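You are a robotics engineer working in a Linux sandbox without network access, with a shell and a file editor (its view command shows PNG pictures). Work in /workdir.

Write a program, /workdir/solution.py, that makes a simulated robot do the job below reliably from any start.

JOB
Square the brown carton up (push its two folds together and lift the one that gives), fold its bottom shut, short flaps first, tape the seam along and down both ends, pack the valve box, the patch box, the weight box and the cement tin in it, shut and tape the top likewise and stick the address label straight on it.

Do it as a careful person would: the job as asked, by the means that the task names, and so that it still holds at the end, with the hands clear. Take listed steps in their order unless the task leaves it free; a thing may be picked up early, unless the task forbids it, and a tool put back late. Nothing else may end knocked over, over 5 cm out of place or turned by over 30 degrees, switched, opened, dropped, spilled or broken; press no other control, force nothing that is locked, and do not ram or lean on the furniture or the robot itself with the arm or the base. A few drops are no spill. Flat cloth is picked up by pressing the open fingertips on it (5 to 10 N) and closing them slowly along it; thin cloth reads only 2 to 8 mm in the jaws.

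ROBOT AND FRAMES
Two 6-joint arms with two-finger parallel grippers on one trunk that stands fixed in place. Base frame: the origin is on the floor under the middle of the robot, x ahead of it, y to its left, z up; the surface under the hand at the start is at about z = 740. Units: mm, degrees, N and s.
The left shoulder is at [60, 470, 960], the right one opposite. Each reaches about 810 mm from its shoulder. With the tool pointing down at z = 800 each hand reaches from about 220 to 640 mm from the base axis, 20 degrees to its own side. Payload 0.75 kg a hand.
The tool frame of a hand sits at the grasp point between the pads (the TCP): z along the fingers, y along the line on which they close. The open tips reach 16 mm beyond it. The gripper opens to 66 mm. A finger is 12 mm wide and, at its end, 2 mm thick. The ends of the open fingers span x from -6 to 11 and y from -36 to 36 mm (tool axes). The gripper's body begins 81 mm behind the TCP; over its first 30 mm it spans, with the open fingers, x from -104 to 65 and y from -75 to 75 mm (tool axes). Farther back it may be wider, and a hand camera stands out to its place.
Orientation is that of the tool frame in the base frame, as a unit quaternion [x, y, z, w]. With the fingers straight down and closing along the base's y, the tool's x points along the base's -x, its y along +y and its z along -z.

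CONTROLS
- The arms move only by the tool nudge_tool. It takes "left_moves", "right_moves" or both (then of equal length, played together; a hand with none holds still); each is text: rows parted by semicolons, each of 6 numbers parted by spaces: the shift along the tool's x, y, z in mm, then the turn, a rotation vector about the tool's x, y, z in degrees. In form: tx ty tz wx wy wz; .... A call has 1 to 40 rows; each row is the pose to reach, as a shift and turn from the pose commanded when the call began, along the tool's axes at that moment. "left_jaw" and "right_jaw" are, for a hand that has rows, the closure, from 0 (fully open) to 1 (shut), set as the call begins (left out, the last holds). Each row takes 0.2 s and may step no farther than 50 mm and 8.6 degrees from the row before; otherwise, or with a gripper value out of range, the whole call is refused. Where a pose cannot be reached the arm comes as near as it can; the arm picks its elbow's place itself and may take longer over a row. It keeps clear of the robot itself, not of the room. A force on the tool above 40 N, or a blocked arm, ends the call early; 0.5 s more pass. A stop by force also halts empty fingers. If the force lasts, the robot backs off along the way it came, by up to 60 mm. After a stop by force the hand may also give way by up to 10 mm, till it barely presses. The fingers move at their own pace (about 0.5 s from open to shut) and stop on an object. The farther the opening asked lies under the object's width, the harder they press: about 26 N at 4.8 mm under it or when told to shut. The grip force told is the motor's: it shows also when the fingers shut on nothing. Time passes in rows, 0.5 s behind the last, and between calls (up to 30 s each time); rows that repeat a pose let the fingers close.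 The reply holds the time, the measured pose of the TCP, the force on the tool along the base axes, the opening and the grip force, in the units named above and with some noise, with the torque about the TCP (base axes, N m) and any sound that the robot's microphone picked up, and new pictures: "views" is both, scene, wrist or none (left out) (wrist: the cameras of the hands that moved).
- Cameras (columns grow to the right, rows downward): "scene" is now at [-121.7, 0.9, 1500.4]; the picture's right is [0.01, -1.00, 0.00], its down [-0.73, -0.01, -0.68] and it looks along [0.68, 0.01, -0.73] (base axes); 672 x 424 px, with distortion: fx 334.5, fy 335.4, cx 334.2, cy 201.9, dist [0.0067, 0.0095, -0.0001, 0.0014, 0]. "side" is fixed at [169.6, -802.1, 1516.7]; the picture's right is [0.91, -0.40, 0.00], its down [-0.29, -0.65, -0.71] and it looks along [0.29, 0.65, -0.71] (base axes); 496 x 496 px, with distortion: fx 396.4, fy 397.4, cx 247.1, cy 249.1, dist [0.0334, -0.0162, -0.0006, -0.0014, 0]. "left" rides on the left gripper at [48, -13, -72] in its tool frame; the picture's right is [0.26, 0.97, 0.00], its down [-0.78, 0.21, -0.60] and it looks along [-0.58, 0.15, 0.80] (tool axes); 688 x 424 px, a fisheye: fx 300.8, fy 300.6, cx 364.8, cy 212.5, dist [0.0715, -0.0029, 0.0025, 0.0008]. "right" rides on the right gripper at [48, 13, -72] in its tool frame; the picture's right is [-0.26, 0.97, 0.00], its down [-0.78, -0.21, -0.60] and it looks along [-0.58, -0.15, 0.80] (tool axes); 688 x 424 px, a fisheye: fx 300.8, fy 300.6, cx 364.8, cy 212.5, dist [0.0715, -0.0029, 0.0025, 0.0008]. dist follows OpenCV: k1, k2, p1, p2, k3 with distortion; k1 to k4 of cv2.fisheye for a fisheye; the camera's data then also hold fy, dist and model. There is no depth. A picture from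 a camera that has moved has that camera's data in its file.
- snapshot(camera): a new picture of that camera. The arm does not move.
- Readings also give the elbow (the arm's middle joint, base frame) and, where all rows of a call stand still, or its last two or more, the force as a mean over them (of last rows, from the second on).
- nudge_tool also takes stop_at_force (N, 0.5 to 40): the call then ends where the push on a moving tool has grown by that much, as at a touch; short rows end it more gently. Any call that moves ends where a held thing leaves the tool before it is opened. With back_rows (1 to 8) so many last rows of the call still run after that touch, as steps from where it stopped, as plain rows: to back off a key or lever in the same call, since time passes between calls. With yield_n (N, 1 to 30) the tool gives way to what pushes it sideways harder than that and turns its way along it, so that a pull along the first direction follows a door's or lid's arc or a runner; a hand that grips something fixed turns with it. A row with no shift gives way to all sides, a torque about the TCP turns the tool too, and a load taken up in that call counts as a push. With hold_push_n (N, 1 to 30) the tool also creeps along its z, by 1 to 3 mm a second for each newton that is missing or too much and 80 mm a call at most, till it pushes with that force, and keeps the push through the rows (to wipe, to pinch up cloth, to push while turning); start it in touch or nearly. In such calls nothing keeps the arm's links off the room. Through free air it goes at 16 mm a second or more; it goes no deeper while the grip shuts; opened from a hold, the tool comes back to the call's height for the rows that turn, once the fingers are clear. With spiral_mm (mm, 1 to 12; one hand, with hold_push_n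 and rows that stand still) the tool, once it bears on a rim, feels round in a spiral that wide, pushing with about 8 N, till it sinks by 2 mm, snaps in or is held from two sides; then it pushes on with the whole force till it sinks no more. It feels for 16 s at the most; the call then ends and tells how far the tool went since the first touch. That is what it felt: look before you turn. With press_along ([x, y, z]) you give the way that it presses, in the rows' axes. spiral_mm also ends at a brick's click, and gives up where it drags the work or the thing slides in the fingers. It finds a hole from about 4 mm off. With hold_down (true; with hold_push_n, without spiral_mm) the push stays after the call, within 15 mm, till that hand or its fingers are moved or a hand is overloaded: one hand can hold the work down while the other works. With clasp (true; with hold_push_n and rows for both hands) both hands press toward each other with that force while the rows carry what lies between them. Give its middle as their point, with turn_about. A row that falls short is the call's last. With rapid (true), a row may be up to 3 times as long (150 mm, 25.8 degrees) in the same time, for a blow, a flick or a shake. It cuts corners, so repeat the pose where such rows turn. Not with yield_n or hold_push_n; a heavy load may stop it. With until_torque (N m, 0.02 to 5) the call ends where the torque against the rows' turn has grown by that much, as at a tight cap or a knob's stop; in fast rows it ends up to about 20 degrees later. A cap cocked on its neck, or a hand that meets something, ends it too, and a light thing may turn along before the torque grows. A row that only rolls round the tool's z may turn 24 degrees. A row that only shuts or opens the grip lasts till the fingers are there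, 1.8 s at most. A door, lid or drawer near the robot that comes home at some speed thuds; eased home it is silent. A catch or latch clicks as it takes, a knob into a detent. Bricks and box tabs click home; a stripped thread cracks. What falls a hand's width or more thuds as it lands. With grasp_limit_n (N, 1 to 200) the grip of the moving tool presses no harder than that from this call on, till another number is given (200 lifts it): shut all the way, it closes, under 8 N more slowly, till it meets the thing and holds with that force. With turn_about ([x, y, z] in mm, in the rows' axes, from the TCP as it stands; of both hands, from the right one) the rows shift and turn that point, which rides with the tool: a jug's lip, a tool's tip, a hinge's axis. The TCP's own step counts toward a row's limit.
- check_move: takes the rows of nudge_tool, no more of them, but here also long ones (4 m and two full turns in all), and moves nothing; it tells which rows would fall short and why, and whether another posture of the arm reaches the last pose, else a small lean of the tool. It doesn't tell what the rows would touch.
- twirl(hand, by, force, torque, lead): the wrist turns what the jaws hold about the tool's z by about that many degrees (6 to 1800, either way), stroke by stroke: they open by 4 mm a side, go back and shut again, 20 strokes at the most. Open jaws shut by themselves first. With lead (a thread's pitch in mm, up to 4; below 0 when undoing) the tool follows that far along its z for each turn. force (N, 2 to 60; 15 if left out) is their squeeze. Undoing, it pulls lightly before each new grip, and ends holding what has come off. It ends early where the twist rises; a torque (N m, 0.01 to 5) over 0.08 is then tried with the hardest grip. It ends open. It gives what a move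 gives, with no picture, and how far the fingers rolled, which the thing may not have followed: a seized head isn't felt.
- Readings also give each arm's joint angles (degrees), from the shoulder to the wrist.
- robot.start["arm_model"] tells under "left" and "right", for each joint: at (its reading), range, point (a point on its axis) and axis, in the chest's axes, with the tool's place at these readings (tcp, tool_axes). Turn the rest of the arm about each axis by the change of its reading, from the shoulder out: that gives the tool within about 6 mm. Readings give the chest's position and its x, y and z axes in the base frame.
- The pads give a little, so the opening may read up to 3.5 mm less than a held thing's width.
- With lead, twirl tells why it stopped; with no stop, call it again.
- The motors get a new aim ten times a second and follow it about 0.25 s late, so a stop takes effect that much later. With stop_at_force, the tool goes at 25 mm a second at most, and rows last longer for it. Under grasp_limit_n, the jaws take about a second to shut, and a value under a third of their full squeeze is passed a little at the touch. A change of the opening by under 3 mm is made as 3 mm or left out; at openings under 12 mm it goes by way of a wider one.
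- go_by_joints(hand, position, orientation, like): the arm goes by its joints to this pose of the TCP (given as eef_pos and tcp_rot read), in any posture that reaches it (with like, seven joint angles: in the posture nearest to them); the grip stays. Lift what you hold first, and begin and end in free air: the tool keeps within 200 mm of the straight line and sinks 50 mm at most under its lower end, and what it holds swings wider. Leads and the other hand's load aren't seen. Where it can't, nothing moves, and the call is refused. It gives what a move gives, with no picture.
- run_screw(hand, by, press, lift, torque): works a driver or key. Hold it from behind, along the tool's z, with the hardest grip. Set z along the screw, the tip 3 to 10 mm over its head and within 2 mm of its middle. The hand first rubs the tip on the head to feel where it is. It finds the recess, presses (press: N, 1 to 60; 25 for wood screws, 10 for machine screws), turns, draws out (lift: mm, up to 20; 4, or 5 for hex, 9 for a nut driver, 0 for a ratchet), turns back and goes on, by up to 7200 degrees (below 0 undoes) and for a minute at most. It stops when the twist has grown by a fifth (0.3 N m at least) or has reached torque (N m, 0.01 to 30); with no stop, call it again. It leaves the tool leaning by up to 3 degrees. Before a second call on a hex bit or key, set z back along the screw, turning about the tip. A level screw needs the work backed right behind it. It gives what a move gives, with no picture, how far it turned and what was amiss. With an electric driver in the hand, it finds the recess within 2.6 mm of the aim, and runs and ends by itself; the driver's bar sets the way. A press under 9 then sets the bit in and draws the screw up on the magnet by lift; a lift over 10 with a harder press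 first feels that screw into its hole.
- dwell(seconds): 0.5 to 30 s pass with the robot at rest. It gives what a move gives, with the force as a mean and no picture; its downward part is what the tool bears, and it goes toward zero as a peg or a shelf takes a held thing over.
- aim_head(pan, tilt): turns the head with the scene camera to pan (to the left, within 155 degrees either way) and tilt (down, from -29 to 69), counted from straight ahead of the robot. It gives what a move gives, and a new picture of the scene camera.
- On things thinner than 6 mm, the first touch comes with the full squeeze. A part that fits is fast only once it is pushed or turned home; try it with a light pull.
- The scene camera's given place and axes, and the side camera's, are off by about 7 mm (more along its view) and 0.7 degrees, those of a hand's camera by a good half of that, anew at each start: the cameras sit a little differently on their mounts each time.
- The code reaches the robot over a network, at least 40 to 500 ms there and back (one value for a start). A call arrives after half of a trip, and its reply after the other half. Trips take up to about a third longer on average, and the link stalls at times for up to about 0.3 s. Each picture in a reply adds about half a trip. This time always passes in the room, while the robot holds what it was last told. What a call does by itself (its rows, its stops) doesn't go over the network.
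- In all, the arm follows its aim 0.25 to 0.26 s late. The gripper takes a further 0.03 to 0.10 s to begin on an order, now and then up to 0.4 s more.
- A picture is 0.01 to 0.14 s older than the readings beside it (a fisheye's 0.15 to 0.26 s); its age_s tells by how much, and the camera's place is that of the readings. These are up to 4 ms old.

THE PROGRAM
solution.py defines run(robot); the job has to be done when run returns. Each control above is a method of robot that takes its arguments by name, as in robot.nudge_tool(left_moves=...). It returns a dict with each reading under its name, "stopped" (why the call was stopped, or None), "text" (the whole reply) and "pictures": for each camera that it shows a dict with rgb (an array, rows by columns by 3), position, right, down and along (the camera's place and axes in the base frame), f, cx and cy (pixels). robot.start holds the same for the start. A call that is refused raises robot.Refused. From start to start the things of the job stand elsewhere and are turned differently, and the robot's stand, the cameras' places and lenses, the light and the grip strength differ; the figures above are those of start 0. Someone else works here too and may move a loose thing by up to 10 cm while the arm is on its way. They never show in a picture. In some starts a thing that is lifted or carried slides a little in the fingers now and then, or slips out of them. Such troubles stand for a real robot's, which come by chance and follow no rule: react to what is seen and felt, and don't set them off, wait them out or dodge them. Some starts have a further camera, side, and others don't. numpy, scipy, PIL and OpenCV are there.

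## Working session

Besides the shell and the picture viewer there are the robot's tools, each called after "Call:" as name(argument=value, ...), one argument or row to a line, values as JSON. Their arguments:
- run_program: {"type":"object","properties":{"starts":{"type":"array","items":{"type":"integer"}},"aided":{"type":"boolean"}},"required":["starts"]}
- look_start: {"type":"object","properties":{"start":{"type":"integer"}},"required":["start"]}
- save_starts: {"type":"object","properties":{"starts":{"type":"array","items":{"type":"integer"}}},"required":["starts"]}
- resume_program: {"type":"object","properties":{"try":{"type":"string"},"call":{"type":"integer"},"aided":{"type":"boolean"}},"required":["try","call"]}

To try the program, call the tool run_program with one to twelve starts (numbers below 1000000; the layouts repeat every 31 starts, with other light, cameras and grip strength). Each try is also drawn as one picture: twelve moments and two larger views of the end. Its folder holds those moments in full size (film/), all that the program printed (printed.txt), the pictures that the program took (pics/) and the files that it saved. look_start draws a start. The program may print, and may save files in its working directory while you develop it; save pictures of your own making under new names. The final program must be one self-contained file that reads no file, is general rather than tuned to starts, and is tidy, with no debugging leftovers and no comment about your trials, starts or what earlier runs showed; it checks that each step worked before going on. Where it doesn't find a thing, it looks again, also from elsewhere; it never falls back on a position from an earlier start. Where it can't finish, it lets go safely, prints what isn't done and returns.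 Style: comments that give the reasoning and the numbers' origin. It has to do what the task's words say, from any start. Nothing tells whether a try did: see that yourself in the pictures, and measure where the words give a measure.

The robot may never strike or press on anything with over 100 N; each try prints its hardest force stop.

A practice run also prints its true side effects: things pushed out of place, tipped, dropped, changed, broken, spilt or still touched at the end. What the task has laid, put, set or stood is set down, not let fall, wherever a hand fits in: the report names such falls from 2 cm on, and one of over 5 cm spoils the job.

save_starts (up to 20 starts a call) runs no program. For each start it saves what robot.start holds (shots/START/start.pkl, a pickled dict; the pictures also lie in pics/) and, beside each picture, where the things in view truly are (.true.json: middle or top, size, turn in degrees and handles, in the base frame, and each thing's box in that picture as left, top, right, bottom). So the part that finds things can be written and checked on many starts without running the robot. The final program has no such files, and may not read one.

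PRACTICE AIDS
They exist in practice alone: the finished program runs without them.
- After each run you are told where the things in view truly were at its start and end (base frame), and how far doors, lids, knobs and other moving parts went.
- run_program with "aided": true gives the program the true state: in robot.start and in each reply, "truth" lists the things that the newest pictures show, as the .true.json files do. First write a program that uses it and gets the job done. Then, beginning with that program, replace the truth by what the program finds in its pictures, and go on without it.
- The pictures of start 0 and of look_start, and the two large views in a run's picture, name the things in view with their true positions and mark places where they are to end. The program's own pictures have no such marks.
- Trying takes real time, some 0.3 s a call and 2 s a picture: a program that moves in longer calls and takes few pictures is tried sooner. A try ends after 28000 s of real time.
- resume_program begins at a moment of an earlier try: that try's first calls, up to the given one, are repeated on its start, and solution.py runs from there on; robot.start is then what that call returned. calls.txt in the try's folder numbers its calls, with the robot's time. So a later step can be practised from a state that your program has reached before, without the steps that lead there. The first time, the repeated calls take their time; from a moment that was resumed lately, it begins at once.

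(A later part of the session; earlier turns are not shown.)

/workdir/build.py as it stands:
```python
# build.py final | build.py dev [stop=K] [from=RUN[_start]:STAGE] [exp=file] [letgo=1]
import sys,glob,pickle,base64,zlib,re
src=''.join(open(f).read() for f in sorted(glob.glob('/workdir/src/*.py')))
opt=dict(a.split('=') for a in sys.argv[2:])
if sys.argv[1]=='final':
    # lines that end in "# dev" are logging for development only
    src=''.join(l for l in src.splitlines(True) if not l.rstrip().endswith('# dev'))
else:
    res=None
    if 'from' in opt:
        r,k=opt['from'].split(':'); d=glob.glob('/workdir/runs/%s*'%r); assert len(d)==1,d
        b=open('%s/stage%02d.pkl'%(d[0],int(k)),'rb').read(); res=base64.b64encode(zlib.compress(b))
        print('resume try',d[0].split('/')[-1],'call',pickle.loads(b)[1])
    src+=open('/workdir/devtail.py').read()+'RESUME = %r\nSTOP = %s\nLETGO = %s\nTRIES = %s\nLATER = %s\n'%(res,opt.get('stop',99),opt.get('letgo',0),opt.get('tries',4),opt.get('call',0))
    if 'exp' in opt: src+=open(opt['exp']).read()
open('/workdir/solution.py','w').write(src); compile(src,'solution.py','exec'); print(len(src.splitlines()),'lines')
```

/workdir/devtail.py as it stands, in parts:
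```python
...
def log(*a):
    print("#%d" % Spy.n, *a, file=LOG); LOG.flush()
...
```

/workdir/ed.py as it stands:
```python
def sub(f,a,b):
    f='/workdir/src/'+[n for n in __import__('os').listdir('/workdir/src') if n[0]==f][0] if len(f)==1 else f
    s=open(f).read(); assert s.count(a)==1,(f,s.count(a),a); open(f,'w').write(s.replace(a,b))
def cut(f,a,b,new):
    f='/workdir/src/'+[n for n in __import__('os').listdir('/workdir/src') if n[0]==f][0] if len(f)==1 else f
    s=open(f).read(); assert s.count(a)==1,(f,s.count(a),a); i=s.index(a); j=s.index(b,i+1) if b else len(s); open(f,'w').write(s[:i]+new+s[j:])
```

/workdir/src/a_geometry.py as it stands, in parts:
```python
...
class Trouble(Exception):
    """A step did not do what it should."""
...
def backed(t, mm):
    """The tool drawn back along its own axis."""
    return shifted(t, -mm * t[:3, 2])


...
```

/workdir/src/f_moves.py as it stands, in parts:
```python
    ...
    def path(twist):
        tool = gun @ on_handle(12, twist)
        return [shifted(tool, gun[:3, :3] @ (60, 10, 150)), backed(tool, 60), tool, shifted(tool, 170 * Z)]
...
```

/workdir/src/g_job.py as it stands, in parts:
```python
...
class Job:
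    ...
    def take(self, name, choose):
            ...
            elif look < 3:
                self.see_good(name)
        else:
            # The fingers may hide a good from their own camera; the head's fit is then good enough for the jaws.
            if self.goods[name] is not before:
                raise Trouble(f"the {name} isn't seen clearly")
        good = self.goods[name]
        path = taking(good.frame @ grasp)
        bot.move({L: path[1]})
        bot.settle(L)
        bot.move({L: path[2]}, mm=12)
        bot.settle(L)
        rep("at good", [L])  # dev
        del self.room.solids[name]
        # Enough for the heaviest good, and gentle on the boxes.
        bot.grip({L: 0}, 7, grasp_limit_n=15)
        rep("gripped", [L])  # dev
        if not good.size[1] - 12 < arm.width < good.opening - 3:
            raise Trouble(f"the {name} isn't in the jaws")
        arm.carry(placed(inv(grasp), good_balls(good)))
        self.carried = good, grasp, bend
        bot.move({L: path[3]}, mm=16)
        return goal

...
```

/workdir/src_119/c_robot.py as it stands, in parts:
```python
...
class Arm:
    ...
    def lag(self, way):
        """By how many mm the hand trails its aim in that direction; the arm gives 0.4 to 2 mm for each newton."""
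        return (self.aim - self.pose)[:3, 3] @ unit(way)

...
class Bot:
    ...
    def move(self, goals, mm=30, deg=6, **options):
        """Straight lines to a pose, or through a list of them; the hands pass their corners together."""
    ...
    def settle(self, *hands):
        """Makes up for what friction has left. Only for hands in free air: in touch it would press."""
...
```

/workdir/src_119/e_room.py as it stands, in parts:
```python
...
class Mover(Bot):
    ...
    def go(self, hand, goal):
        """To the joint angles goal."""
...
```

View /workdir/v/a.png

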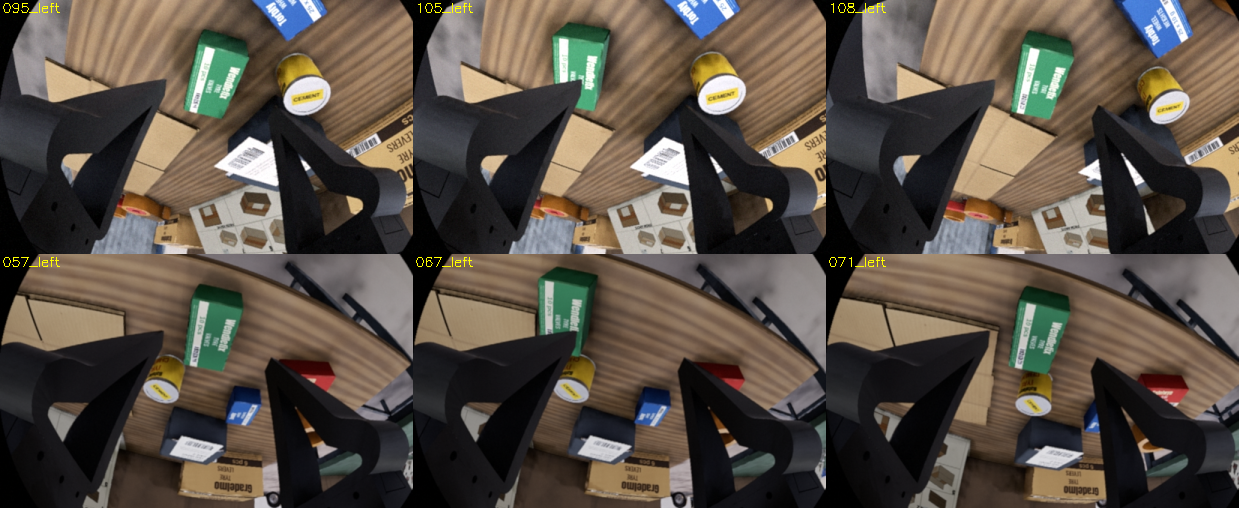

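```bash
cd /workdir && cat devtail.py | head -120; sed -n 60,75p runs/127_start74/log.txt | cut -c1-260
```

```text
# ======== development harness (not part of the final program)
import base64, pickle, time, traceback, zlib
np.set_printoptions(precision=1, suppress=True, linewidth=220)
LOG = open("log.txt", "w")
def log(*a):
    print("#%d" % Spy.n, *a, file=LOG); LOG.flush()
class Spy:
    n = 0; T = {}
    def __init__(s, robot):
        s.r = robot; s.start = robot.start; s.Refused = robot.Refused; s.note(robot.start)
    def note(s, o):
        if o.get("pictures") and "truth" in o:
            Spy.T = {t["name"] + ("2" if t["name"] == "spare tape roll" and t["centre"][1] < -100 else ""): t for t in o["truth"]}
            pickle.dump(Spy.T, open("truth%03d.pkl" % Spy.n, "wb"))
    def __getattr__(s, name):
        def f(**k):
            try: o = getattr(s.r, name)(**k)
            except s.r.Refused as e:
                log("REFUSED", name, str(e)[:200]); raise
            Spy.n += 1; s.note(o)
            extra = [l for l in o["text"].split("\n") if not l.startswith(("t:", "left_", "right_", "chest", "head", "left joints", "right joints", "taken", "stop", "picture", "scene", "left:", "right:"))]
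            if extra or o.get("stopped"): log(name, str(o.get("stopped") or "")[:90], " | ".join(extra)[:200], *([o[h + "_ft_force"] for h in (L, R)] if o.get("stopped") else []))
            return o
        return f
def freeze(o):
    if isinstance(o, (Spy, View)): return None
    if isinstance(o, dict): return {k: freeze(v) for k, v in o.items() if k != "reply"}
    if type(o) in (list, tuple): return type(o)(freeze(v) for v in o)
    if type(o).__name__ in globals() and hasattr(o, "__dict__"): return {"__class__": type(o).__name__, **freeze(vars(o))}
    return o
def thaw(o):
    if isinstance(o, dict):
        d = {k: thaw(v) for k, v in o.items() if k != "__class__"}
        if "__class__" not in o: return d
        c = globals()[o["__class__"]]; x = c.__new__(c); vars(x).update(d); return x
    if type(o) in (list, tuple): return type(o)(thaw(v) for v in o)
    return o
def truth_carton(T):
    th = None
    for n, s in (("left", 1), ("right", 1), ("back", -1)):
        t = T.get("brown carton %s wall" % n)
        if t: th = t["now"] if s > 0 else 180 - t["now"]
    if th is None: th = 90
    c, s = cos(th), sin(th)
    v = vec(-c, s, 0); n = vec(s, c, 0)
    mid = {"front": -85 * v - 1.75 * Y, "back": 85 * v + 1.75 * Y, "left": 120 * X + 1.75 * n, "right": -120 * X - 1.75 * n}
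    a, b = [], []
    for k, m in mid.items():
        t = T.get("brown carton" if k == "front" else "brown carton %s wall" % k)
        if t: a.append(m); b.append(t["centre"])
        for e, sg in (("top", 1), ("bottom", -1)):
            t = T.get("brown carton %s %s flap" % (k, e))
            if t: a.append(m + sg * Z * (51 if k in ("front", "back") else 47)); b.append(t["pivot"])
    if len(a) < 3: return None, th
    a, b = np.array(a), np.array(b, float)
    r = Rotation.align_vectors(b - b.mean(0), a - a.mean(0))[0].as_matrix()
    return pose(b.mean(0) - r @ a.mean(0), r), th
def carton_words():
    T = Spy.T; K, th = truth_carton(T)
    if K is None: return "no carton in truth"
    fl = " ".join("%s%s=%d" % (k[0] if k != "back" else "k", e[0], T["brown carton %s %s flap" % (k, e)]["now"]) for e in ("bottom", "top") for k in ("left", "right", "front", "back") if "brown carton %s %s flap" % (k, e) in T)
    return "K %s yaw %.1f l_z %.2f h_z %.2f th %.0f %s" % (K[:3, 3], wrap(yaw_of(K) - 90, 180), K[2, 0], K[2, 2], th, fl)
def rep(tag="", hands=(L, R)):
    for h in hands:
        a = JOB.bot.arm[h]
        log(tag, h[0], "at", a.pose[:3, 3], "err", a.pose[:3, 3] - a.aim[:3, 3], logr(a.pose[:3, :3] @ a.aim[:3, :3].T), "F", a.force, "w", a.width)
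def kt(tag=""):
    JOB.bot.see(); log(tag, carton_words())
_see = Bot.see
def see(self, camera="scene"):
    v = _see(self, camera)
    cv2.imwrite("s%03d_%s.png" % (Spy.n, camera), v.rgb[:, :, ::-1])
    pickle.dump(({k: x for k, x in vars(v).items() if k not in ("rgb", "tone")}, self.casts[camera], {h: a.pose for h, a in self.arm.items()}), open("s%03d_%s.pkl" % (Spy.n, camera), "wb"))
    return v
Bot.see = see
_print = print
def print(*a, **k):
    if "file" not in k: log("PRINT", *a)
    _print(*a, **k)
def run(robot):
    global JOB
    spy = Spy(robot); first = 0
    if RESUME:
        first, Spy.n, zero, state = pickle.loads(zlib.decompress(base64.b64decode(RESUME)))
        ZERO.update(zero); JOB = thaw(state); JOB.bot.robot = spy; JOB.bot.heard = []; JOB.bot.take(robot.start)
        if LATER:
            Spy.n = LATER; [a.halt() for a in JOB.bot.arm.values()]; JOB.recover()
        if "before" in globals(): before(JOB)
    else:
        JOB = Job(spy)
    steps = JOB.steps()
    names = [w for w, _ in steps]
    for k in range(first, len(steps)):
        if k >= STOP: break
        t0 = time.process_time()
        try:
            JOB.attempt(steps[k][1], TRIES)
        except Exception as e:
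            log("FAILED", k, names[k], repr(e), [(f.name, f.lineno) for f in traceback.extract_tb(e.__traceback__)][1:])
            _print("FAILED", k, names[k], repr(e)[:200])
            if isinstance(e, Trouble) and LETGO: JOB.let_go()
            return
        log("=== done", k, names[k], "cpu %.0f" % (time.process_time() - t0), "t", JOB.bot.reply.get("t"))
        pickle.dump((k + 1, Spy.n, dict(ZERO), freeze(JOB)), open("stage%02d.pkl" % (k + 1), "wb"))
    _print("reached step", min(STOP, len(steps)))
    if "experiment" in globals():
        try: experiment(JOB)
        except Exception as e:
            log("FAILED experiment", repr(e), [(f.name, f.lineno) for f in traceback.extract_tb(e.__traceback__)][1:])
        pickle.dump((min(STOP, len(steps)), Spy.n, dict(ZERO), freeze(JOB)), open("stage99.pkl", "wb"))
#178 === done 4 stand it up cpu 3 t None
#186 give -3 3.3 [-7.2 15.5  6.3] [24.7 -2.7 -8.2]
#187 give -5 7.3 [-9.2 19.8  7.1] [25.9 -5.6 -9. ]
#188 give -7 11.7 [-11.7  22.9   6.6] [29.3 -7.  -8.4]
#190 carried K [ 366.5 -171.5  877.7] yaw 40.5 l_z -0.01 h_z -1.00 th 88 lb=0 rb=0 fb=0 kb=0 lt=0 rt=0
#190  l at [279.7 -62.4 904.6] err [-5.1 -1.5 -1.7] [ 0.3  0.1 -0.5] F [-3.2 -9.  -8.3] w 66.0
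#190  r at [ 457.8 -277.6  906.7] err [ 4.1 -7.3  0.4] [-0.5 -0.6 -1. ] F [-10.2  -5.6  -0.4] w 0.0
#195 standing [ 366.  -167.7   41.    -3.4    3.4   -4.2   -0.2   -0.7] 0.54 K [ 365.  -169.5  876. ] yaw 40.6 l_z 0.00 h_z -1.00 th 88 lb=0 rb=0 fb=0 kb=0
#201 short K [ 366.7 -164.7  876.2] yaw 42.7 l_z 0.00 h_z -1.00 th 88 lb=114 rb=118 fb=-1 kb=-1 lt=0 rt=0
#201  l at [ 317.7 -110.4  917.6] err [ 2.5 -1.2  8.5] [-0.8 -0.5 -0.2] F [  7.1 -19.    3.9] w 66.0
#201  r at [ 414.3 -222.8  912.3] err [-2.5  3.3  3.1] [0.4 0.1 0. ] F [3.6 2.7 8.7] w 65.8
#206 standing [ 369.3 -164.9   42.7   -3.6   64.5   75.2   -2.9   -2.3] 0.58 K [ 366.6 -164.7  876.1] yaw 42.6 l_z -0.00 h_z -1.00 th 88 lb=68 rb=72 fb=-1 kb=-1 rt=0
#206 === done 5 fold the bottom's short flaps cpu 2 t None
#215 wedged K [ 366.  -164.3  876.2] yaw 42.5 l_z -0.00 h_z -1.00 th 88 lb=97 rb=100 fb=-1 kb=-1 ft=0 kt=1
#215  r at [ 369.6 -162.9  910. ] err [-1.3  0.6  0.2] [ 0.2 -0.3  0. ] F [3.  0.7 8.3] w 52.0
#217 pinch l at [356.9 -20.9 991.2] err [ 1.   1.3 -1.8] [ 0.5  0.1 -0.2] F [-5.9  9.2  4.9] w 2.4
```

```bash
cd /workdir && python3 - <<'E'
from ed import *
sub('g','''        bot.move({L: path[1]})
        bot.settle(L)
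        bot.move({L: path[2]}, mm=12)
        bot.settle(L)
''','''        bot.move({L: path[1]})
        bot.settle(L)
        # If the good has been moved since the look, a finger lands on it with over 20 mm still to go.
        bot.move({L: backed(path[2], 10)}, mm=12)
        log("descent lag %.1f" % arm.lag(path[2][:3, 2]), name)  # dev
        if arm.lag(path[2][:3, 2]) > 7:
            raise Trouble(f"a finger has landed on the {name}")
        bot.move({L: path[2]}, mm=12)
        bot.settle(L)
''')
E
grep -n "descent lag" -B8 -A12 src/g_job.py | cut -c1-170; ./dryall.sh 2>&1 | tail -5; python3 build.py dev tries=4 letgo=1
```

```text
270-            if self.goods[name] is not before:
271-                raise Trouble(f"the {name} isn't seen clearly")
272-        good = self.goods[name]
273-        path = taking(good.frame @ grasp)
274-        bot.move({L: path[1]})
275-        bot.settle(L)
276-        # If the good has been moved since the look, a finger lands on it with over 20 mm still to go.
277-        bot.move({L: backed(path[2], 10)}, mm=12)
278:        log("descent lag %.1f" % arm.lag(path[2][:3, 2]), name)  # dev
279-        if arm.lag(path[2][:3, 2]) > 7:
280-            raise Trouble(f"a finger has landed on the {name}")
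281-        bot.move({L: path[2]}, mm=12)
282-        bot.settle(L)
283-        rep("at good", [L])  # dev
284-        del self.room.solids[name]
285-        # Enough for the heaviest good, and gentle on the boxes.
286-        bot.grip({L: 0}, 7, grasp_limit_n=15)
287-        rep("gripped", [L])  # dev
288-        if not good.size[1] - 12 < arm.width < good.opening - 3:
289-            raise Trouble(f"the {name} isn't in the jaws")
290-        arm.carry(placed(inv(grasp), good_balls(good)))
      1  (22, 'left', ['<lambda>', 'back_off'])
      1  (23, 'left', ['<lambda>', 'back_off'])
      1  (23, 'left', ['make_room', 'take'])
      1  (24, 'left', ['<lambda>', 'back_off'])
      1  (24, 'left', ['make_room', 'take'])
2796 lines
```

```bash
cd /workdir && cat dryall.sh; ./dryall.sh 2>&1 | grep -v "back_off\|'take'" | head -20 | cut -c1-200; python3 build.py dev tries=4 letgo=1
```

```text
#!/bin/bash
cd /workdir
python3 dry.py $1 $(seq 0 15) > /tmp/d1.txt 2>&1 & python3 dry.py $1 $(seq 16 30) > /tmp/d2.txt 2>&1; wait
cat /tmp/d1.txt /tmp/d2.txt | sed "s/(look: [^)]*) //" > /tmp/d.txt
grep -v calls /tmp/d.txt | sed 's/, [0-9]*)/)/g' | sort | uniq -c | sort -rn | cut -c1-200 | head -${2:-20}
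grep calls /tmp/d.txt | sed 's/.*worst//; s/ [0-9]*s$//' | sort | uniq -c | sort -k2 | head -8
     31 Trying again, as a finger has landed on the patch box.
     27 Trying again, as a finger has landed on the valve box.
     16 Trying again, as a finger has landed on the cement tin.
      6 Trying again, as a finger has landed on the weight box.
      4 again: no room to square the carton up [('make_room'), ('plan')]
      3 Trying again, as no room to square the carton up.
      1 9 FAILED make room a finger has landed on the valve box
      1 8 FAILED make room no room to square the carton up
      1 5 FAILED make room a finger has landed on the cement tin
      1 4 FAILED make room a finger has landed on the valve box
      1 30 FAILED make room a finger has landed on the valve box
      1 3 FAILED make room a finger has landed on the weight box
      1 29 FAILED make room a finger has landed on the valve box
      1 28 FAILED make room a finger has landed on the patch box
      1 27 FAILED make room a finger has landed on the weight box
      6  (0, 'left', ['fold_long', 'move'])
      1  (11, 'left', ['make_room', 'set_down'])
      1  (12, 'left', ['make_room', 'set_down'])
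      1  (2, 'left', ['fold_long', 'move'])
      1  (2, 'left', ['make_room', 'set_down'])
2796 lines
```

```bash
cd /workdir && cat dry.py | cut -c1-220 | head -90
```

```text
# whole job, kinematics only, with stubbed eyes: python3 dry.py [faults=N] layouts...
exec(open('t0.py').read())
import traceback,random
class Spy: T={}; n=0
def log(*a):
    if str(a[0])=="tight route": print(*a[:2],[f.name for f in traceback.extract_stack() if f.filename=="src"][1:3])
def carton_words(): return ''
def rep(*a): pass
def kt(*a): pass
real=dict(locate=locate,fit_edges=fit_edges,find_good=find_good,find_gun=find_gun,find_label=find_label,find_fallen_gun=find_fallen_gun,tape_marks=tape_marks)
def caller(*names): return next((f.name for f in traceback.extract_stack()[::-1] if f.name in names),None)
class Fake(Mover):
    def __init__(s,v,faults):
        s.arm={h:Arm(h) for h in(L,R)}; s.room=Room(); s.v=v; s.heard=[]; s.errors=0; s.n=0; s.faults=faults; s.reply={}; s.worst=(99,)
        for h,a in s.arm.items(): a.q=vec(10,-15,95,0,45,0); a.pose=a.aim=a.told=a.read=fk(h,a.q); a.force=np.zeros(3); a.width=66
    def survey(s): pass
    def see(s,camera='scene'): return s.v
    def jump(s,h,q): a=s.arm[h]; a.q=q; a.pose=a.aim=a.told=fk(h,q)
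    def send(s,paths,*x,**k):
        for h,p in paths.items():
            a=s.arm[h]; qs=follow(h,p,a.q)
            if qs:
                m=min(min(slack_of_posture(h,q) for q in qs),s.room.clearance(hand_balls(h,p,a.jaw),only=('stand',))+3)
                s.worst=min(s.worst,(round(m),h,[f.name for f in traceback.extract_stack() if f.filename=='src'][1:3])); a.next=qs[-1]
        Mover.send(s,paths,*x,**k)
    def call(s,control,**k):
        s.n+=1
        for h,a in s.arm.items():
            a.q=getattr(a,'next',a.q) if h+'_moves' in k else a.q; a.pose=a.aim
            if caller('hold_shut','lay_tape','fold_long') and h==L and J.top is not None and -60<at(inv(J.top)@a.aim,TIP*Z)[2]<0 and a.aim[2,2]<-.4:
                a.pose=shifted(a.aim,-at(inv(J.top)@a.aim,TIP*Z)[2]*Z)
            if h+'_jaw' in k: a.width=a.jaw or {'take':45,'take_gun':22,'fetch_gun':22,'see_held_gun':22}.get(caller('take','take_gun','fetch_gun','see_held_gun'),3)
        if s.n in s.faults:
            for a in s.arm.values():
                if random.random()<.6 and a.load is not None and a.load_width>5: a.load=None; W['fallen']=a.hand==R
            raise Trouble('injected')
Arm.lag=lambda s,way: 0 if caller('tape_along') or caller('pack','clasp')=='pack' and random.random()<.9 else random.uniform(0,30)
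def looks_shut(v,t): return bool(caller('tape_is_whole','stick_label','check_label') or caller('see_roll','turn_over') and not W.get('up') or caller('hold_for_taping') and not caller('fold_long') and random.random()<.5)
def dry(n,nf):
    global J,W
    globals().update(real); W={}
    v=load(f'shots/{n}/pics/000_scene'); J=Job.__new__(Job); M=Mover; globals()['Mover']=lambda r:Fake(v,set(random.sample(range(5,520),nf))); J.__init__(None); globals()['Mover']=M
    old=pickle.load(open(f'/tmp/job{n}.pkl','rb'))
    def look():
        J.flat,J.label,J.gun,J.room.solids,J.room.front,J.room.left=old.flat,old.label,old.gun,old.room.solids,old.room.front,old.room.left
        for k,f in old.goods.items(): J.note_good(Good(k,SIZES[k],f))
        def loc(view,model,guesses,*a):
            g=np.array(guesses[-2 if len(guesses)==4 and len(guesses[0])==4 else 0],float); sup=.6
            if caller('see_roll') and len(g)==8 and g[4]==0 and W.get('up'): sup=.8
            return g,sup+(.1 if caller('fit_standing') and caller('stands') and W.get('stood') else 0)
        def good(view,name,*a):
            g=J.goods[name]; return [(1,g.moved(at_level(J.top,0)) if W.get(name) else g)]
        def gun(view): return None if W.get('fallen') else J.gun_home if J.gun_home is not None else J.gun
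        def fallen(view): W['fallen']=False; return level(400,-650,30,769)@pose(r=rot(X,180))@pose((141.5,-50.5,0))
        globals().update(locate=loc,fit_edges=lambda v,m,x,*a:(np.array((49,-1,-195,-10) if caller('see_held_gun') else (0,0,0,12) if caller('see_held_label') else x,float),.8),find_good=good,find_gun=gun,find_fallen_gun
            find_label=lambda v,h,*a:old.label if h==FEEDER_TOP else label_place(J.top),tape_marks=lambda v,t,s:np.ones(len(s)))
    def after(name,f):
        m=getattr(J,name); setattr(J,name,lambda *a,**k:(f(*a,**k) if name=='release' else None,m(*a,**k),f(*a,**k) if name!='release' else None)[1])
    after('tip_up',lambda:W.update(stood=1)); after('clasp',lambda h,*a:W.update(up=W.get('up') or h is turning)); after('release',lambda:W.update({J.carried[0].name:caller('set_down') is None}))
    if nf==0:
        try: J.look_round()
        except Trouble as e: print('(look:',e,')',end=' ')
    J.look_round=look; t=time.time()
    for w,step in J.steps():
        try: J.attempt(step)
        except Trouble as e: print(n,'FAILED',w,e); J.let_go(); break
    print(n,'calls',J.bot.n,'worst',J.bot.worst,'%.0fs'%(time.time()-t))
nf=next((int(a[7:]) for a in sys.argv[1:] if a.startswith('faults=')),0)
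if nf:
    _p=print
    def print(*a,**k):
        if not (a[0]=='again:' and str(a[1])=='injected'): _p(*a,**k)
for n in [int(a) for a in sys.argv[1:] if a.isdigit()]: dry(n,nf)
```

```bash
cd /workdir && sed -i "s/caller('pack','clasp')=='pack' and/(caller('take') or caller('pack','clasp')=='pack') and/" dry.py && ./dryall.sh 2>&1 | head -12 | cut -c1-160; python3 build.py dev tries=4 letgo=1
```

```text
      4 again: no room to square the carton up [('make_room'), ('plan')]
      3 again: a finger has landed on the valve box [('make_room'), ('take')]
      3 Trying again, as no room to square the carton up.
      3 Trying again, as a finger has landed on the valve box.
      3 Trying again, as a finger has landed on the cement tin.
      2 again: a finger has landed on the weight box [('pack'), ('take')]
      2 again: a finger has landed on the patch box [('pack'), ('take')]
      2 again: a finger has landed on the cement tin [('pack'), ('take')]
      2 Trying again, as a finger has landed on the weight box.
      2 Trying again, as a finger has landed on the patch box.
      1 again: a finger has landed on the cement tin [('make_room'), ('take')]
      1 8 FAILED make room no room to square the carton up
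2796 lines
```

Call:
run_program(
  starts=[86,87,88,89,90,91,92],
  aided=true,
)

```text
start 86: the program ran to its end; ended at 1360 s after 692 calls; force stops 0; side effects: none; picture: runs/129_start86/film.png
truly, at the start (base frame, mm): valve box middle [314.0, 68.0, 761.0], turned -11.0 degrees; brown carton inside top [436.0, -171.0, 828.0], turned -94.0 degrees; patch box middle [338.0, 211.0, 756.0], turned -79.0 degrees; weight box middle [474.0, 192.0, 757.0], turned -9.0 degrees; cement tin middle [423.0, 14.0, 766.0], turned 105.0 degrees; address label middle [513.0, 69.0, 815.0], turned -88.0 degrees; brown carton front bottom flap middle [386.0, -167.0, 742.0], turned to 0.0 degrees (shut 90.0, open 0.0); brown carton left bottom flap middle [393.0, -133.0, 749.0], turned to 0.0 degrees (shut 90.0, open 0.0); brown carton left wall middle [483.0, -140.0, 749.0], turned to 2.0 degrees (shut 90.0, open 0.0); brown carton back bottom flap middle [374.0, -337.0, 752.0], turned to 0.0 degrees (shut 90.0, open 0.0); brown carton back wall middle [467.0, -344.0, 752.0], turned to 178.0 degrees (shut 90.0, open 0.0); brown carton right bottom flap middle [375.0, -372.0, 745.0], turned to -0.0 degrees (shut 90.0, open 0.0); brown carton left top flap middle [572.0, -146.0, 749.0], turned to 0.0 degrees (shut 90.0, open 0.0); brown carton front top flap middle [574.0, -182.0, 742.0], turned to 0.0 degrees (shut 90.0, open 0.0); brown carton right wall middle [464.0, -379.0, 745.0], turned to 2.0 degrees (shut 90.0, open 0.0); brown carton back top flap middle [561.0, -351.0, 752.0], turned to 0.0 degrees (shut 90.0, open 0.0)
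truly, at the end (base frame, mm): brown carton middle [472.0, -127.0, 792.0], turned -51.0 degrees; valve box middle [476.0, -203.0, 768.0], turned -54.0 degrees; brown carton inside top [405.0, -182.0, 748.0], turned -51.0 degrees; patch box middle [352.0, -190.0, 762.0], turned 132.0 degrees; weight box middle [412.0, -135.0, 764.0], turned 130.0 degrees; cement tin middle [411.0, -251.0, 773.0], turned 139.0 degrees; address label middle [439.0, -158.0, 845.0], turned -141.0 degrees; brown carton right top flap middle [454.0, -243.0, 839.0], turned to 90.0 degrees (shut 90.0, open 0.0); brown carton back top flap middle [371.0, -210.0, 843.0], turned to 90.2 degrees (shut 90.0, open 0.0); brown carton front top flap middle [438.0, -155.0, 843.0], turned to 90.3 degrees (shut 90.0, open 0.0); brown carton right wall middle [481.0, -277.0, 792.0], turned to 89.8 degrees (shut 90.0, open 0.0); brown carton left top flap middle [355.0, -121.0, 839.0], turned to 90.0 degrees (shut 90.0, open 0.0)
truly, parts that move: brown carton front bottom flap turns from 90 (shut) to 0 (open) degrees: 0 at the start, 0 to 90.3 on the way, 90 at the end; brown carton left bottom flap turns from 90 (shut) to 0 (open) degrees: 0 at the start, 0 to 113.5 on the way, 89.7 at the end; brown carton left wall turns from 90 (shut) to 0 (open) degrees: 2 at the start, 2 to 133.5 on the way, 89.8 at the end; brown carton back bottom flap turns from 90 (shut) to 0 (open) degrees: 0 at the start, -0.6 to 90.3 on the way, 90 at the end; brown carton back wall turns from 90 (shut) to 0 (open) degrees: 178 at the start, 46.5 to 178 on the way, 90.2 at the end; brown carton right bottom flap turns from 90 (shut) to 0 (open) degrees: -0 at the start, -0.1 to 119.2 on the way, 89.7 at the end; brown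 carton left top flap turns from 90 (shut) to 0 (open) degrees: 0 at the start, 0 to 114.3 on the way, 90 at the end; brown carton front top flap turns from 90 (shut) to 0 (open) degrees: 0 at the start, -1.2 to 90.3 on the way, 90.3 at the end
reached step 21

start 87: the program ran to its end; ended at 1353 s after 638 calls; force stops 0; side effects: none; picture: runs/129_start87/film.png
truly, at the start (base frame, mm): brown carton middle [419.0, -111.0, 742.0], turned -82.0 degrees; valve box middle [364.0, 70.0, 761.0], turned 11.0 degrees; brown carton inside top [375.0, -117.0, 828.0], turned -82.0 degrees; patch box middle [320.0, 213.0, 756.0], turned -4.0 degrees; weight box middle [319.0, 361.0, 757.0], turned -83.0 degrees; cement tin middle [432.0, 289.0, 766.0], turned 92.0 degrees; address label middle [520.0, 164.0, 815.0], turned -83.0 degrees; brown carton left bottom flap middle [325.0, -88.0, 749.0], turned to 0.0 degrees (shut 90.0, open 0.0); brown carton front bottom flap middle [326.0, -124.0, 742.0], turned to 0.0 degrees (shut 90.0, open 0.0); brown carton left wall middle [414.0, -76.0, 749.0], turned to 2.0 degrees (shut 90.0, open 0.0); brown carton left top flap middle [503.0, -64.0, 749.0], turned to 0.0 degrees (shut 90.0, open 0.0); spare tape roll middle [470.0, 400.0, 764.0], turned -90.0 degrees; brown carton front top flap middle [512.0, -98.0, 742.0], turned to 0.0 degrees (shut 90.0, open 0.0); label feeder middle [546.0, 167.0, 777.0], turned -83.0 degrees; brown carton back bottom flap middle [349.0, -292.0, 752.0], turned to 0.0 degrees (shut 90.0, open 0.0); brown carton back wall middle [442.0, -279.0, 752.0], turned to 178.0 degrees (shut 90.0, open 0.0)
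truly, at the end (base frame, mm): brown carton middle [470.0, -129.0, 792.0], turned -53.0 degrees; valve box middle [473.0, -201.0, 768.0], turned -58.0 degrees; brown carton inside top [401.0, -182.0, 748.0], turned -53.0 degrees; patch box middle [348.0, -175.0, 763.0], turned -52.0 degrees; weight box middle [414.0, -134.0, 764.0], turned 127.0 degrees; cement tin middle [405.0, -243.0, 773.0], turned 163.0 degrees; address label middle [438.0, -160.0, 845.0], turned -143.0 degrees; brown carton right top flap middle [449.0, -247.0, 839.0], turned to 90.0 degrees (shut 90.0, open 0.0); brown carton back top flap middle [369.0, -212.0, 843.0], turned to 90.1 degrees (shut 90.0, open 0.0); brown carton front top flap middle [436.0, -155.0, 843.0], turned to 90.3 degrees (shut 90.0, open 0.0); brown carton right wall middle [476.0, -281.0, 792.0], turned to 88.5 degrees (shut 90.0, open 0.0)
truly, parts that move: brown carton left bottom flap turns from 90 (shut) to 0 (open) degrees: 0 at the start, 0 to 110.2 on the way, 89.7 at the end; brown carton front bottom flap turns from 90 (shut) to 0 (open) degrees: 0 at the start, 0 to 90.3 on the way, 90 at the end; brown carton left wall turns from 90 (shut) to 0 (open) degrees: 2 at the start, 2 to 134 on the way, 88.5 at the end; brown carton left top flap turns from 90 (shut) to 0 (open) degrees: 0 at the start, 0 to 113 on the way, 90 at the end; brown carton front top flap turns from 90 (shut) to 0 (open) degrees: 0 at the start, -1.6 to 90.3 on the way, 90.3 at the end; brown carton back bottom flap turns from 90 (shut) to 0 (open) degrees: 0 at the start, -0.7 to 90.3 on the way, 90 at the end; brown carton back wall turns from 90 (shut) to 0 (open) degrees: 178 at the start, 46 to 178 on the way, 91.5 at the end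; brown carton right bottom flap turns from 90 (shut) to 0 (open) degrees: -0 at the start, -0 to 121.4 on the way, 89.7 at the end
reached step 21

start 88: the program ran to its end; ended at 1143 s after 492 calls; force stops 2, the hardest at 44 N; side effects: none; picture: runs/129_start88/film.png
truly, at the start (base frame, mm): brown carton middle [438.0, -158.0, 742.0], turned -104.0 degrees; valve box middle [376.0, 105.0, 761.0], turned -75.0 degrees; brown carton inside top [395.0, -147.0, 828.0], turned -104.0 degrees; patch box middle [347.0, 258.0, 756.0], turned 142.0 degrees; weight box middle [529.0, 217.0, 757.0], turned 47.0 degrees; cement tin middle [478.0, 73.0, 766.0], turned -132.0 degrees; address label middle [585.0, 82.0, 815.0], turned -100.0 degrees; brown carton front bottom flap middle [347.0, -135.0, 742.0], turned to 0.0 degrees (shut 90.0, open 0.0); brown carton back bottom flap middle [306.0, -300.0, 752.0], turned to 0.0 degrees (shut 90.0, open 0.0); brown carton left bottom flap middle [360.0, -102.0, 749.0], turned to 0.0 degrees (shut 90.0, open 0.0); brown carton back wall middle [397.0, -323.0, 752.0], turned to 178.0 degrees (shut 90.0, open 0.0); brown carton left wall middle [447.0, -124.0, 749.0], turned to 2.0 degrees (shut 90.0, open 0.0); brown carton right bottom flap middle [301.0, -335.0, 745.0], turned to -0.0 degrees (shut 90.0, open 0.0); brown carton right wall middle [388.0, -357.0, 745.0], turned to 2.0 degrees (shut 90.0, open 0.0); brown carton front top flap middle [529.0, -181.0, 742.0], turned to 0.0 degrees (shut 90.0, open 0.0); brown carton left top flap middle [534.0, -146.0, 749.0], turned to 0.0 degrees (shut 90.0, open 0.0)
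truly, at the end (base frame, mm): brown carton middle [364.0, 152.0, 742.0], turned -46.0 degrees; valve box middle [399.0, 80.0, 767.0], turned -46.0 degrees; brown carton inside top [331.0, 121.0, 828.0], turned -46.0 degrees; weight box middle [337.0, 137.0, 766.0], turned -50.0 degrees; cement tin middle [525.0, 100.0, 766.0], turned -142.0 degrees; address label middle [585.0, 82.0, 815.0], turned -100.0 degrees
truly, parts that move: brown carton front bottom flap turns from 90 (shut) to 0 (open) degrees: 0 at the start, -0.5 to 90.3 on the way, 90 at the end; brown carton back bottom flap turns from 90 (shut) to 0 (open) degrees: 0 at the start, -0.8 to 90.3 on the way, 90 at the end; brown carton left bottom flap turns from 90 (shut) to 0 (open) degrees: 0 at the start, 0 to 113.9 on the way, 89.7 at the end; brown carton back wall turns from 90 (shut) to 0 (open) degrees: 178 at the start, 47.5 to 178 on the way, 90.7 at the end; brown carton left wall turns from 90 (shut) to 0 (open) degrees: 2 at the start, 2 to 132.5 on the way, 89.3 at the end; brown carton right bottom flap turns from 90 (shut) to 0 (open) degrees: -0 at the start, -0 to 117.2 on the way, 89.7 at the end; brown carton right wall turns from 90 (shut) to 0 (open) degrees: 2 at the start, 2 to 132.5 on the way, 89.3 at the end; brown carton front top flap turns from 90 (shut) to 0 (open) degrees: 0 at the start, -1.8 to 1.8 on the way, -0.9 at the end
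again: a finger has landed on the cement tin [('make_room', 1904), ('take', 1860)]
Trying again, as a finger has landed on the cement tin.
again: no way to take the cement tin [('make_room', 1904), ('take', 1831)]
Trying again, as no way to take the cement tin.
again: no way to take the cement tin [('pack', 2547), ('take', 1831)]
Trying again, as no way to take the cement tin.
again: a move was stopped in row 4 (right hand): the force on the tool passed its limit at 44 N (the readings are from after the stop); the commanded pose is now the measured one [('pack', 2542), ('slide_to', 2509), ('clasp', 2466)]
Trying again, as a move was stopped in row 4 (right hand): the force on the tool passed its limit at 44 N (the readings are from after the stop); the commanded pose is now the measured one.
again: the left arm fell short [('pack', 2542), ('slide_to', 2509), ('clasp', 2466)]
Trying again, as the left arm fell short.
again: a move was stopped in row 3 (left hand): the force on the tool passed its limit at 40 N (the readings are from after the stop); the commanded pose is now the measured one [('pack', 2542), ('slide_to', 2509), ('clasp', 2466)]
FAILED 13 pack the cement tin Trouble('a move was stopped in row 3 (left hand): the force on the tool passed its limit at 40 N (the readings are from after the stop); the commanded pose is now the measured one')

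start 89: the program ran to its end; ended at 1531 s after 668 calls; force stops 0; side effects: none; picture: runs/129_start89/film.png
truly, at the start (base frame, mm): valve box middle [310.0, -1.0, 761.0], turned -17.0 degrees; brown carton inside top [383.0, -189.0, 828.0], turned -103.0 degrees; patch box middle [321.0, 117.0, 756.0], turned 119.0 degrees; weight box middle [422.0, 90.0, 757.0], turned 16.0 degrees; cement tin middle [407.0, -4.0, 766.0], turned 113.0 degrees; address label middle [559.0, 18.0, 815.0], turned -70.0 degrees; brown carton back wall middle [388.0, -364.0, 752.0], turned to 178.0 degrees (shut 90.0, open 0.0); brown carton right wall middle [380.0, -399.0, 745.0], turned to 2.0 degrees (shut 90.0, open 0.0); brown carton back top flap middle [480.0, -386.0, 752.0], turned to 0.0 degrees (shut 90.0, open 0.0); brown carton back bottom flap middle [297.0, -343.0, 752.0], turned to 0.0 degrees (shut 90.0, open 0.0); brown carton right top flap middle [468.0, -419.0, 745.0], turned to -0.0 degrees (shut 90.0, open 0.0); brown carton right bottom flap middle [293.0, -378.0, 745.0], turned to -0.0 degrees (shut 90.0, open 0.0); brown carton left wall middle [435.0, -165.0, 749.0], turned to 2.0 degrees (shut 90.0, open 0.0); brown carton front top flap middle [518.0, -220.0, 742.0], turned to 0.0 degrees (shut 90.0, open 0.0); brown carton front bottom flap middle [335.0, -178.0, 742.0], turned to 0.0 degrees (shut 90.0, open 0.0); brown carton left top flap middle [522.0, -185.0, 749.0], turned to 0.0 degrees (shut 90.0, open 0.0)
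truly, at the end (base frame, mm): brown carton middle [488.0, -118.0, 792.0], turned -51.0 degrees; valve box middle [495.0, -195.0, 768.0], turned -57.0 degrees; brown carton inside top [420.0, -173.0, 748.0], turned -51.0 degrees; patch box middle [372.0, -173.0, 763.0], turned 132.0 degrees; weight box middle [423.0, -117.0, 764.0], turned 134.0 degrees; cement tin middle [427.0, -238.0, 773.0], turned 128.0 degrees; address label middle [459.0, -152.0, 845.0], turned -141.0 degrees; brown carton right top flap middle [470.0, -235.0, 839.0], turned to 90.0 degrees (shut 90.0, open 0.0); brown carton back top flap middle [387.0, -201.0, 843.0], turned to 90.1 degrees (shut 90.0, open 0.0); brown carton front top flap middle [454.0, -145.0, 843.0], turned to 90.3 degrees (shut 90.0, open 0.0); brown carton right wall middle [497.0, -268.0, 792.0], turned to 89.3 degrees (shut 90.0, open 0.0); brown carton left top flap middle [371.0, -112.0, 839.0], turned to 90.0 degrees (shut 90.0, open 0.0)
truly, parts that move: brown carton back wall turns from 90 (shut) to 0 (open) degrees: 178 at the start, 45 to 178 on the way, 90.7 at the end; brown carton right wall turns from 90 (shut) to 0 (open) degrees: 2 at the start, 2 to 135 on the way, 89.3 at the end; brown carton back top flap turns from 90 (shut) to 0 (open) degrees: 0 at the start, 0 to 90.3 on the way, 90.1 at the end; brown carton back bottom flap turns from 90 (shut) to 0 (open) degrees: 0 at the start, -2.2 to 90.3 on the way, 90 at the end; brown carton right top flap turns from 90 (shut) to 0 (open) degrees: -0 at the start, -0 to 116.7 on the way, 90 at the end; brown carton right bottom flap turns from 90 (shut) to 0 (open) degrees: -0 at the start, -0 to 119.7 on the way, 89.7 at the end; brown carton left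 wall turns from 90 (shut) to 0 (open) degrees: 2 at the start, 2 to 135 on the way, 89.3 at the end; brown carton front top flap turns from 90 (shut) to 0 (open) degrees: 0 at the start, -1.1 to 90.3 on the way, 90.3 at the end
reached step 21

start 90: the program ran to its end; ended at 1259 s after 641 calls; force stops 0; side effects: none; picture: runs/129_start90/film.png
truly, at the start (base frame, mm): brown carton middle [440.0, -215.0, 742.0], turned -90.0 degrees; valve box middle [321.0, -2.0, 761.0], turned 17.0 degrees; brown carton inside top [395.0, -215.0, 828.0], turned -90.0 degrees; patch box middle [306.0, 87.0, 756.0], turned 172.0 degrees; weight box middle [437.0, 145.0, 757.0], turned -31.0 degrees; cement tin middle [424.0, -18.0, 766.0], turned 8.0 degrees; address label middle [555.0, 30.0, 815.0], turned -90.0 degrees; brown carton left bottom flap middle [350.0, -180.0, 749.0], turned to 0.0 degrees (shut 90.0, open 0.0); brown carton front bottom flap middle [346.0, -215.0, 742.0], turned to 0.0 degrees (shut 90.0, open 0.0); spare tape roll middle [470.0, 250.0, 764.0], turned -90.0 degrees; label feeder middle [581.0, 30.0, 777.0], turned -90.0 degrees; brown carton left wall middle [440.0, -180.0, 749.0], turned to 2.0 degrees (shut 90.0, open 0.0); brown carton back bottom flap middle [346.0, -385.0, 752.0], turned to 0.0 degrees (shut 90.0, open 0.0); brown carton left top flap middle [530.0, -180.0, 749.0], turned to 0.0 degrees (shut 90.0, open 0.0); brown carton back wall middle [440.0, -385.0, 752.0], turned to 178.0 degrees (shut 90.0, open 0.0); brown carton front top flap middle [534.0, -215.0, 742.0], turned to 0.0 degrees (shut 90.0, open 0.0)
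truly, at the end (base frame, mm): brown carton middle [472.0, -121.0, 792.0], turned -52.0 degrees; valve box middle [462.0, -197.0, 768.0], turned 122.0 degrees; brown carton inside top [404.0, -174.0, 748.0], turned -52.0 degrees; patch box middle [352.0, -169.0, 763.0], turned 130.0 degrees; weight box middle [411.0, -122.0, 764.0], turned -54.0 degrees; cement tin middle [400.0, -240.0, 773.0], turned -40.0 degrees; address label middle [444.0, -152.0, 845.0], turned -140.0 degrees; brown carton right top flap middle [453.0, -238.0, 839.0], turned to 90.0 degrees (shut 90.0, open 0.0); brown carton back top flap middle [372.0, -204.0, 843.0], turned to 90.1 degrees (shut 90.0, open 0.0); brown carton front top flap middle [438.0, -147.0, 843.0], turned to 90.3 degrees (shut 90.0, open 0.0); brown carton right wall middle [480.0, -272.0, 792.0], turned to 88.6 degrees (shut 90.0, open 0.0)
truly, parts that move: brown carton left bottom flap turns from 90 (shut) to 0 (open) degrees: 0 at the start, 0 to 110.7 on the way, 89.7 at the end; brown carton front bottom flap turns from 90 (shut) to 0 (open) degrees: 0 at the start, -0.7 to 90.3 on the way, 90 at the end; brown carton left wall turns from 90 (shut) to 0 (open) degrees: 2 at the start, 2 to 133.3 on the way, 88.6 at the end; brown carton back bottom flap turns from 90 (shut) to 0 (open) degrees: 0 at the start, -1.5 to 90.3 on the way, 90 at the end; brown carton left top flap turns from 90 (shut) to 0 (open) degrees: 0 at the start, 0 to 116.3 on the way, 90 at the end; brown carton back wall turns from 90 (shut) to 0 (open) degrees: 178 at the start, 46.7 to 178 on the way, 91.4 at the end; brown carton front top flap turns from 90 (shut) to 0 (open) degrees: 0 at the start, -1 to 90.3 on the way, 90.3 at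 the end; brown carton right bottom flap turns from 90 (shut) to 0 (open) degrees: -0 at the start, -0 to 120.4 on the way, 89.7 at the end
reached step 21

start 91: the program ran to its end; ended at 1368 s after 716 calls; force stops 0; side effects: none; picture: runs/129_start91/film.png
truly, at the start (base frame, mm): brown carton middle [532.0, -157.0, 742.0], turned -90.0 degrees; valve box middle [355.0, 37.0, 761.0], turned 76.0 degrees; brown carton inside top [487.0, -156.0, 828.0], turned -90.0 degrees; patch box middle [380.0, 197.0, 756.0], turned 2.0 degrees; weight box middle [509.0, 167.0, 757.0], turned 4.0 degrees; cement tin middle [459.0, 40.0, 766.0], turned 43.0 degrees; address label middle [588.0, 48.0, 815.0], turned -81.0 degrees; brown carton back bottom flap middle [437.0, -326.0, 752.0], turned to 0.0 degrees (shut 90.0, open 0.0); brown carton front bottom flap middle [438.0, -156.0, 742.0], turned to 0.0 degrees (shut 90.0, open 0.0); brown carton left bottom flap middle [442.0, -121.0, 749.0], turned to 0.0 degrees (shut 90.0, open 0.0); brown carton back wall middle [531.0, -326.0, 752.0], turned to 178.0 degrees (shut 90.0, open 0.0); brown carton left wall middle [532.0, -121.0, 749.0], turned to 2.0 degrees (shut 90.0, open 0.0); brown carton back top flap middle [625.0, -327.0, 752.0], turned to 0.0 degrees (shut 90.0, open 0.0); brown carton front top flap middle [625.0, -157.0, 742.0], turned to 0.0 degrees (shut 90.0, open 0.0); brown carton left top flap middle [622.0, -122.0, 749.0], turned to 0.0 degrees (shut 90.0, open 0.0); red tape gun middle [508.0, -526.0, 769.0], turned -2.0 degrees
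truly, at the end (base frame, mm): brown carton middle [468.0, -132.0, 792.0], turned -54.0 degrees; valve box middle [464.0, -205.0, 768.0], turned -58.0 degrees; brown carton inside top [398.0, -183.0, 748.0], turned -54.0 degrees; patch box middle [344.0, -176.0, 763.0], turned -52.0 degrees; weight box middle [408.0, -131.0, 764.0], turned -55.0 degrees; cement tin middle [400.0, -249.0, 773.0], turned 13.0 degrees; address label middle [439.0, -161.0, 845.0], turned -143.0 degrees; brown carton right top flap middle [445.0, -249.0, 839.0], turned to 90.0 degrees (shut 90.0, open 0.0); brown carton back top flap middle [366.0, -213.0, 843.0], turned to 90.1 degrees (shut 90.0, open 0.0); brown carton front top flap middle [433.0, -157.0, 843.0], turned to 90.3 degrees (shut 90.0, open 0.0); brown carton right wall middle [472.0, -283.0, 792.0], turned to 88.2 degrees (shut 90.0, open 0.0); brown carton left top flap middle [353.0, -121.0, 839.0], turned to 90.0 degrees (shut 90.0, open 0.0)
truly, parts that move: brown carton back bottom flap turns from 90 (shut) to 0 (open) degrees: 0 at the start, -1 to 90.3 on the way, 90 at the end; brown carton front bottom flap turns from 90 (shut) to 0 (open) degrees: 0 at the start, -0.5 to 90.3 on the way, 90 at the end; brown carton left bottom flap turns from 90 (shut) to 0 (open) degrees: 0 at the start, 0 to 113.5 on the way, 89.7 at the end; brown carton back wall turns from 90 (shut) to 0 (open) degrees: 178 at the start, 47.2 to 178 on the way, 91.8 at the end; brown carton left wall turns from 90 (shut) to 0 (open) degrees: 2 at the start, 2 to 132.8 on the way, 88.2 at the end; brown carton back top flap turns from 90 (shut) to 0 (open) degrees: 0 at the start, 0 to 90.3 on the way, 90.1 at the end; brown carton front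 top flap turns from 90 (shut) to 0 (open) degrees: 0 at the start, -1.1 to 90.3 on the way, 90.3 at the end; brown carton left top flap turns from 90 (shut) to 0 (open) degrees: 0 at the start, -0.3 to 113.1 on the way, 90 at the end
again: the valve box isn't in the jaws [('pack', 2549), ('take', 1869)]
Trying again, as the valve box isn't in the jaws.
reached step 21

start 92: the program ran to its end; ended at 1425 s after 664 calls; force stops 0; side effects: none; picture: runs/129_start92/film.png
truly, at the start (base frame, mm): brown carton middle [422.0, -121.0, 742.0], turned -88.0 degrees; valve box middle [309.0, 78.0, 761.0], turned -156.0 degrees; brown carton inside top [377.0, -123.0, 828.0], turned -88.0 degrees; patch box middle [336.0, 202.0, 756.0], turned 124.0 degrees; weight box middle [451.0, 237.0, 757.0], turned 159.0 degrees; cement tin middle [414.0, 82.0, 766.0], turned 55.0 degrees; address label middle [551.0, 187.0, 815.0], turned -96.0 degrees; brown carton left bottom flap middle [330.0, -90.0, 749.0], turned to 0.0 degrees (shut 90.0, open 0.0); brown carton front bottom flap middle [328.0, -126.0, 742.0], turned to 0.0 degrees (shut 90.0, open 0.0); brown carton left wall middle [420.0, -86.0, 749.0], turned to 2.0 degrees (shut 90.0, open 0.0); brown carton back bottom flap middle [335.0, -295.0, 752.0], turned to 0.0 degrees (shut 90.0, open 0.0); spare tape roll middle [470.0, 350.0, 764.0], turned -90.0 degrees; label feeder middle [577.0, 184.0, 777.0], turned -96.0 degrees; brown carton back wall middle [429.0, -291.0, 752.0], turned to 178.0 degrees (shut 90.0, open 0.0); brown carton left top flap middle [510.0, -82.0, 749.0], turned to 0.0 degrees (shut 90.0, open 0.0); brown carton right bottom flap middle [341.0,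 -330.0, 745.0], turned to -0.0 degrees (shut 90.0, open 0.0)
truly, at the end (base frame, mm): brown carton middle [467.0, -131.0, 792.0], turned -52.0 degrees; valve box middle [476.0, -205.0, 768.0], turned 122.0 degrees; brown carton inside top [399.0, -184.0, 748.0], turned -52.0 degrees; patch box middle [345.0, -184.0, 763.0], turned 129.0 degrees; weight box middle [411.0, -138.0, 764.0], turned 127.0 degrees; cement tin middle [415.0, -255.0, 773.0], turned 90.0 degrees; address label middle [441.0, -164.0, 845.0], turned -142.0 degrees; brown carton right top flap middle [448.0, -249.0, 839.0], turned to 90.0 degrees (shut 90.0, open 0.0); brown carton back top flap middle [368.0, -216.0, 843.0], turned to 90.1 degrees (shut 90.0, open 0.0); brown carton front top flap middle [433.0, -157.0, 843.0], turned to 90.3 degrees (shut 90.0, open 0.0); brown carton right wall middle [476.0, -283.0, 792.0], turned to 87.8 degrees (shut 90.0, open 0.0); brown carton left top flap middle [353.0, -124.0, 839.0], turned to 90.0 degrees (shut 90.0, open 0.0)
truly, parts that move: brown carton left bottom flap turns from 90 (shut) to 0 (open) degrees: 0 at the start, 0 to 117 on the way, 89.7 at the end; brown carton front bottom flap turns from 90 (shut) to 0 (open) degrees: 0 at the start, 0 to 90.3 on the way, 90 at the end; brown carton left wall turns from 90 (shut) to 0 (open) degrees: 2 at the start, 2 to 132.4 on the way, 87.8 at the end; brown carton back bottom flap turns from 90 (shut) to 0 (open) degrees: 0 at the start, -1.4 to 90.3 on the way, 90 at the end; brown carton back wall turns from 90 (shut) to 0 (open) degrees: 178 at the start, 47.6 to 178 on the way, 92.2 at the end; brown carton left top flap turns from 90 (shut) to 0 (open) degrees: 0 at the start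, 0 to 117.9 on the way, 90 at the end; brown carton right bottom flap turns from 90 (shut) to 0 (open) degrees: -0 at the start, -0.1 to 121.2 on the way, 89.7 at the end; brown carton back top flap turns from 90 (shut) to 0 (open) degrees: 0 at the start, 0 to 90.3 on the way, 90.1 at the end
reached step 21
```

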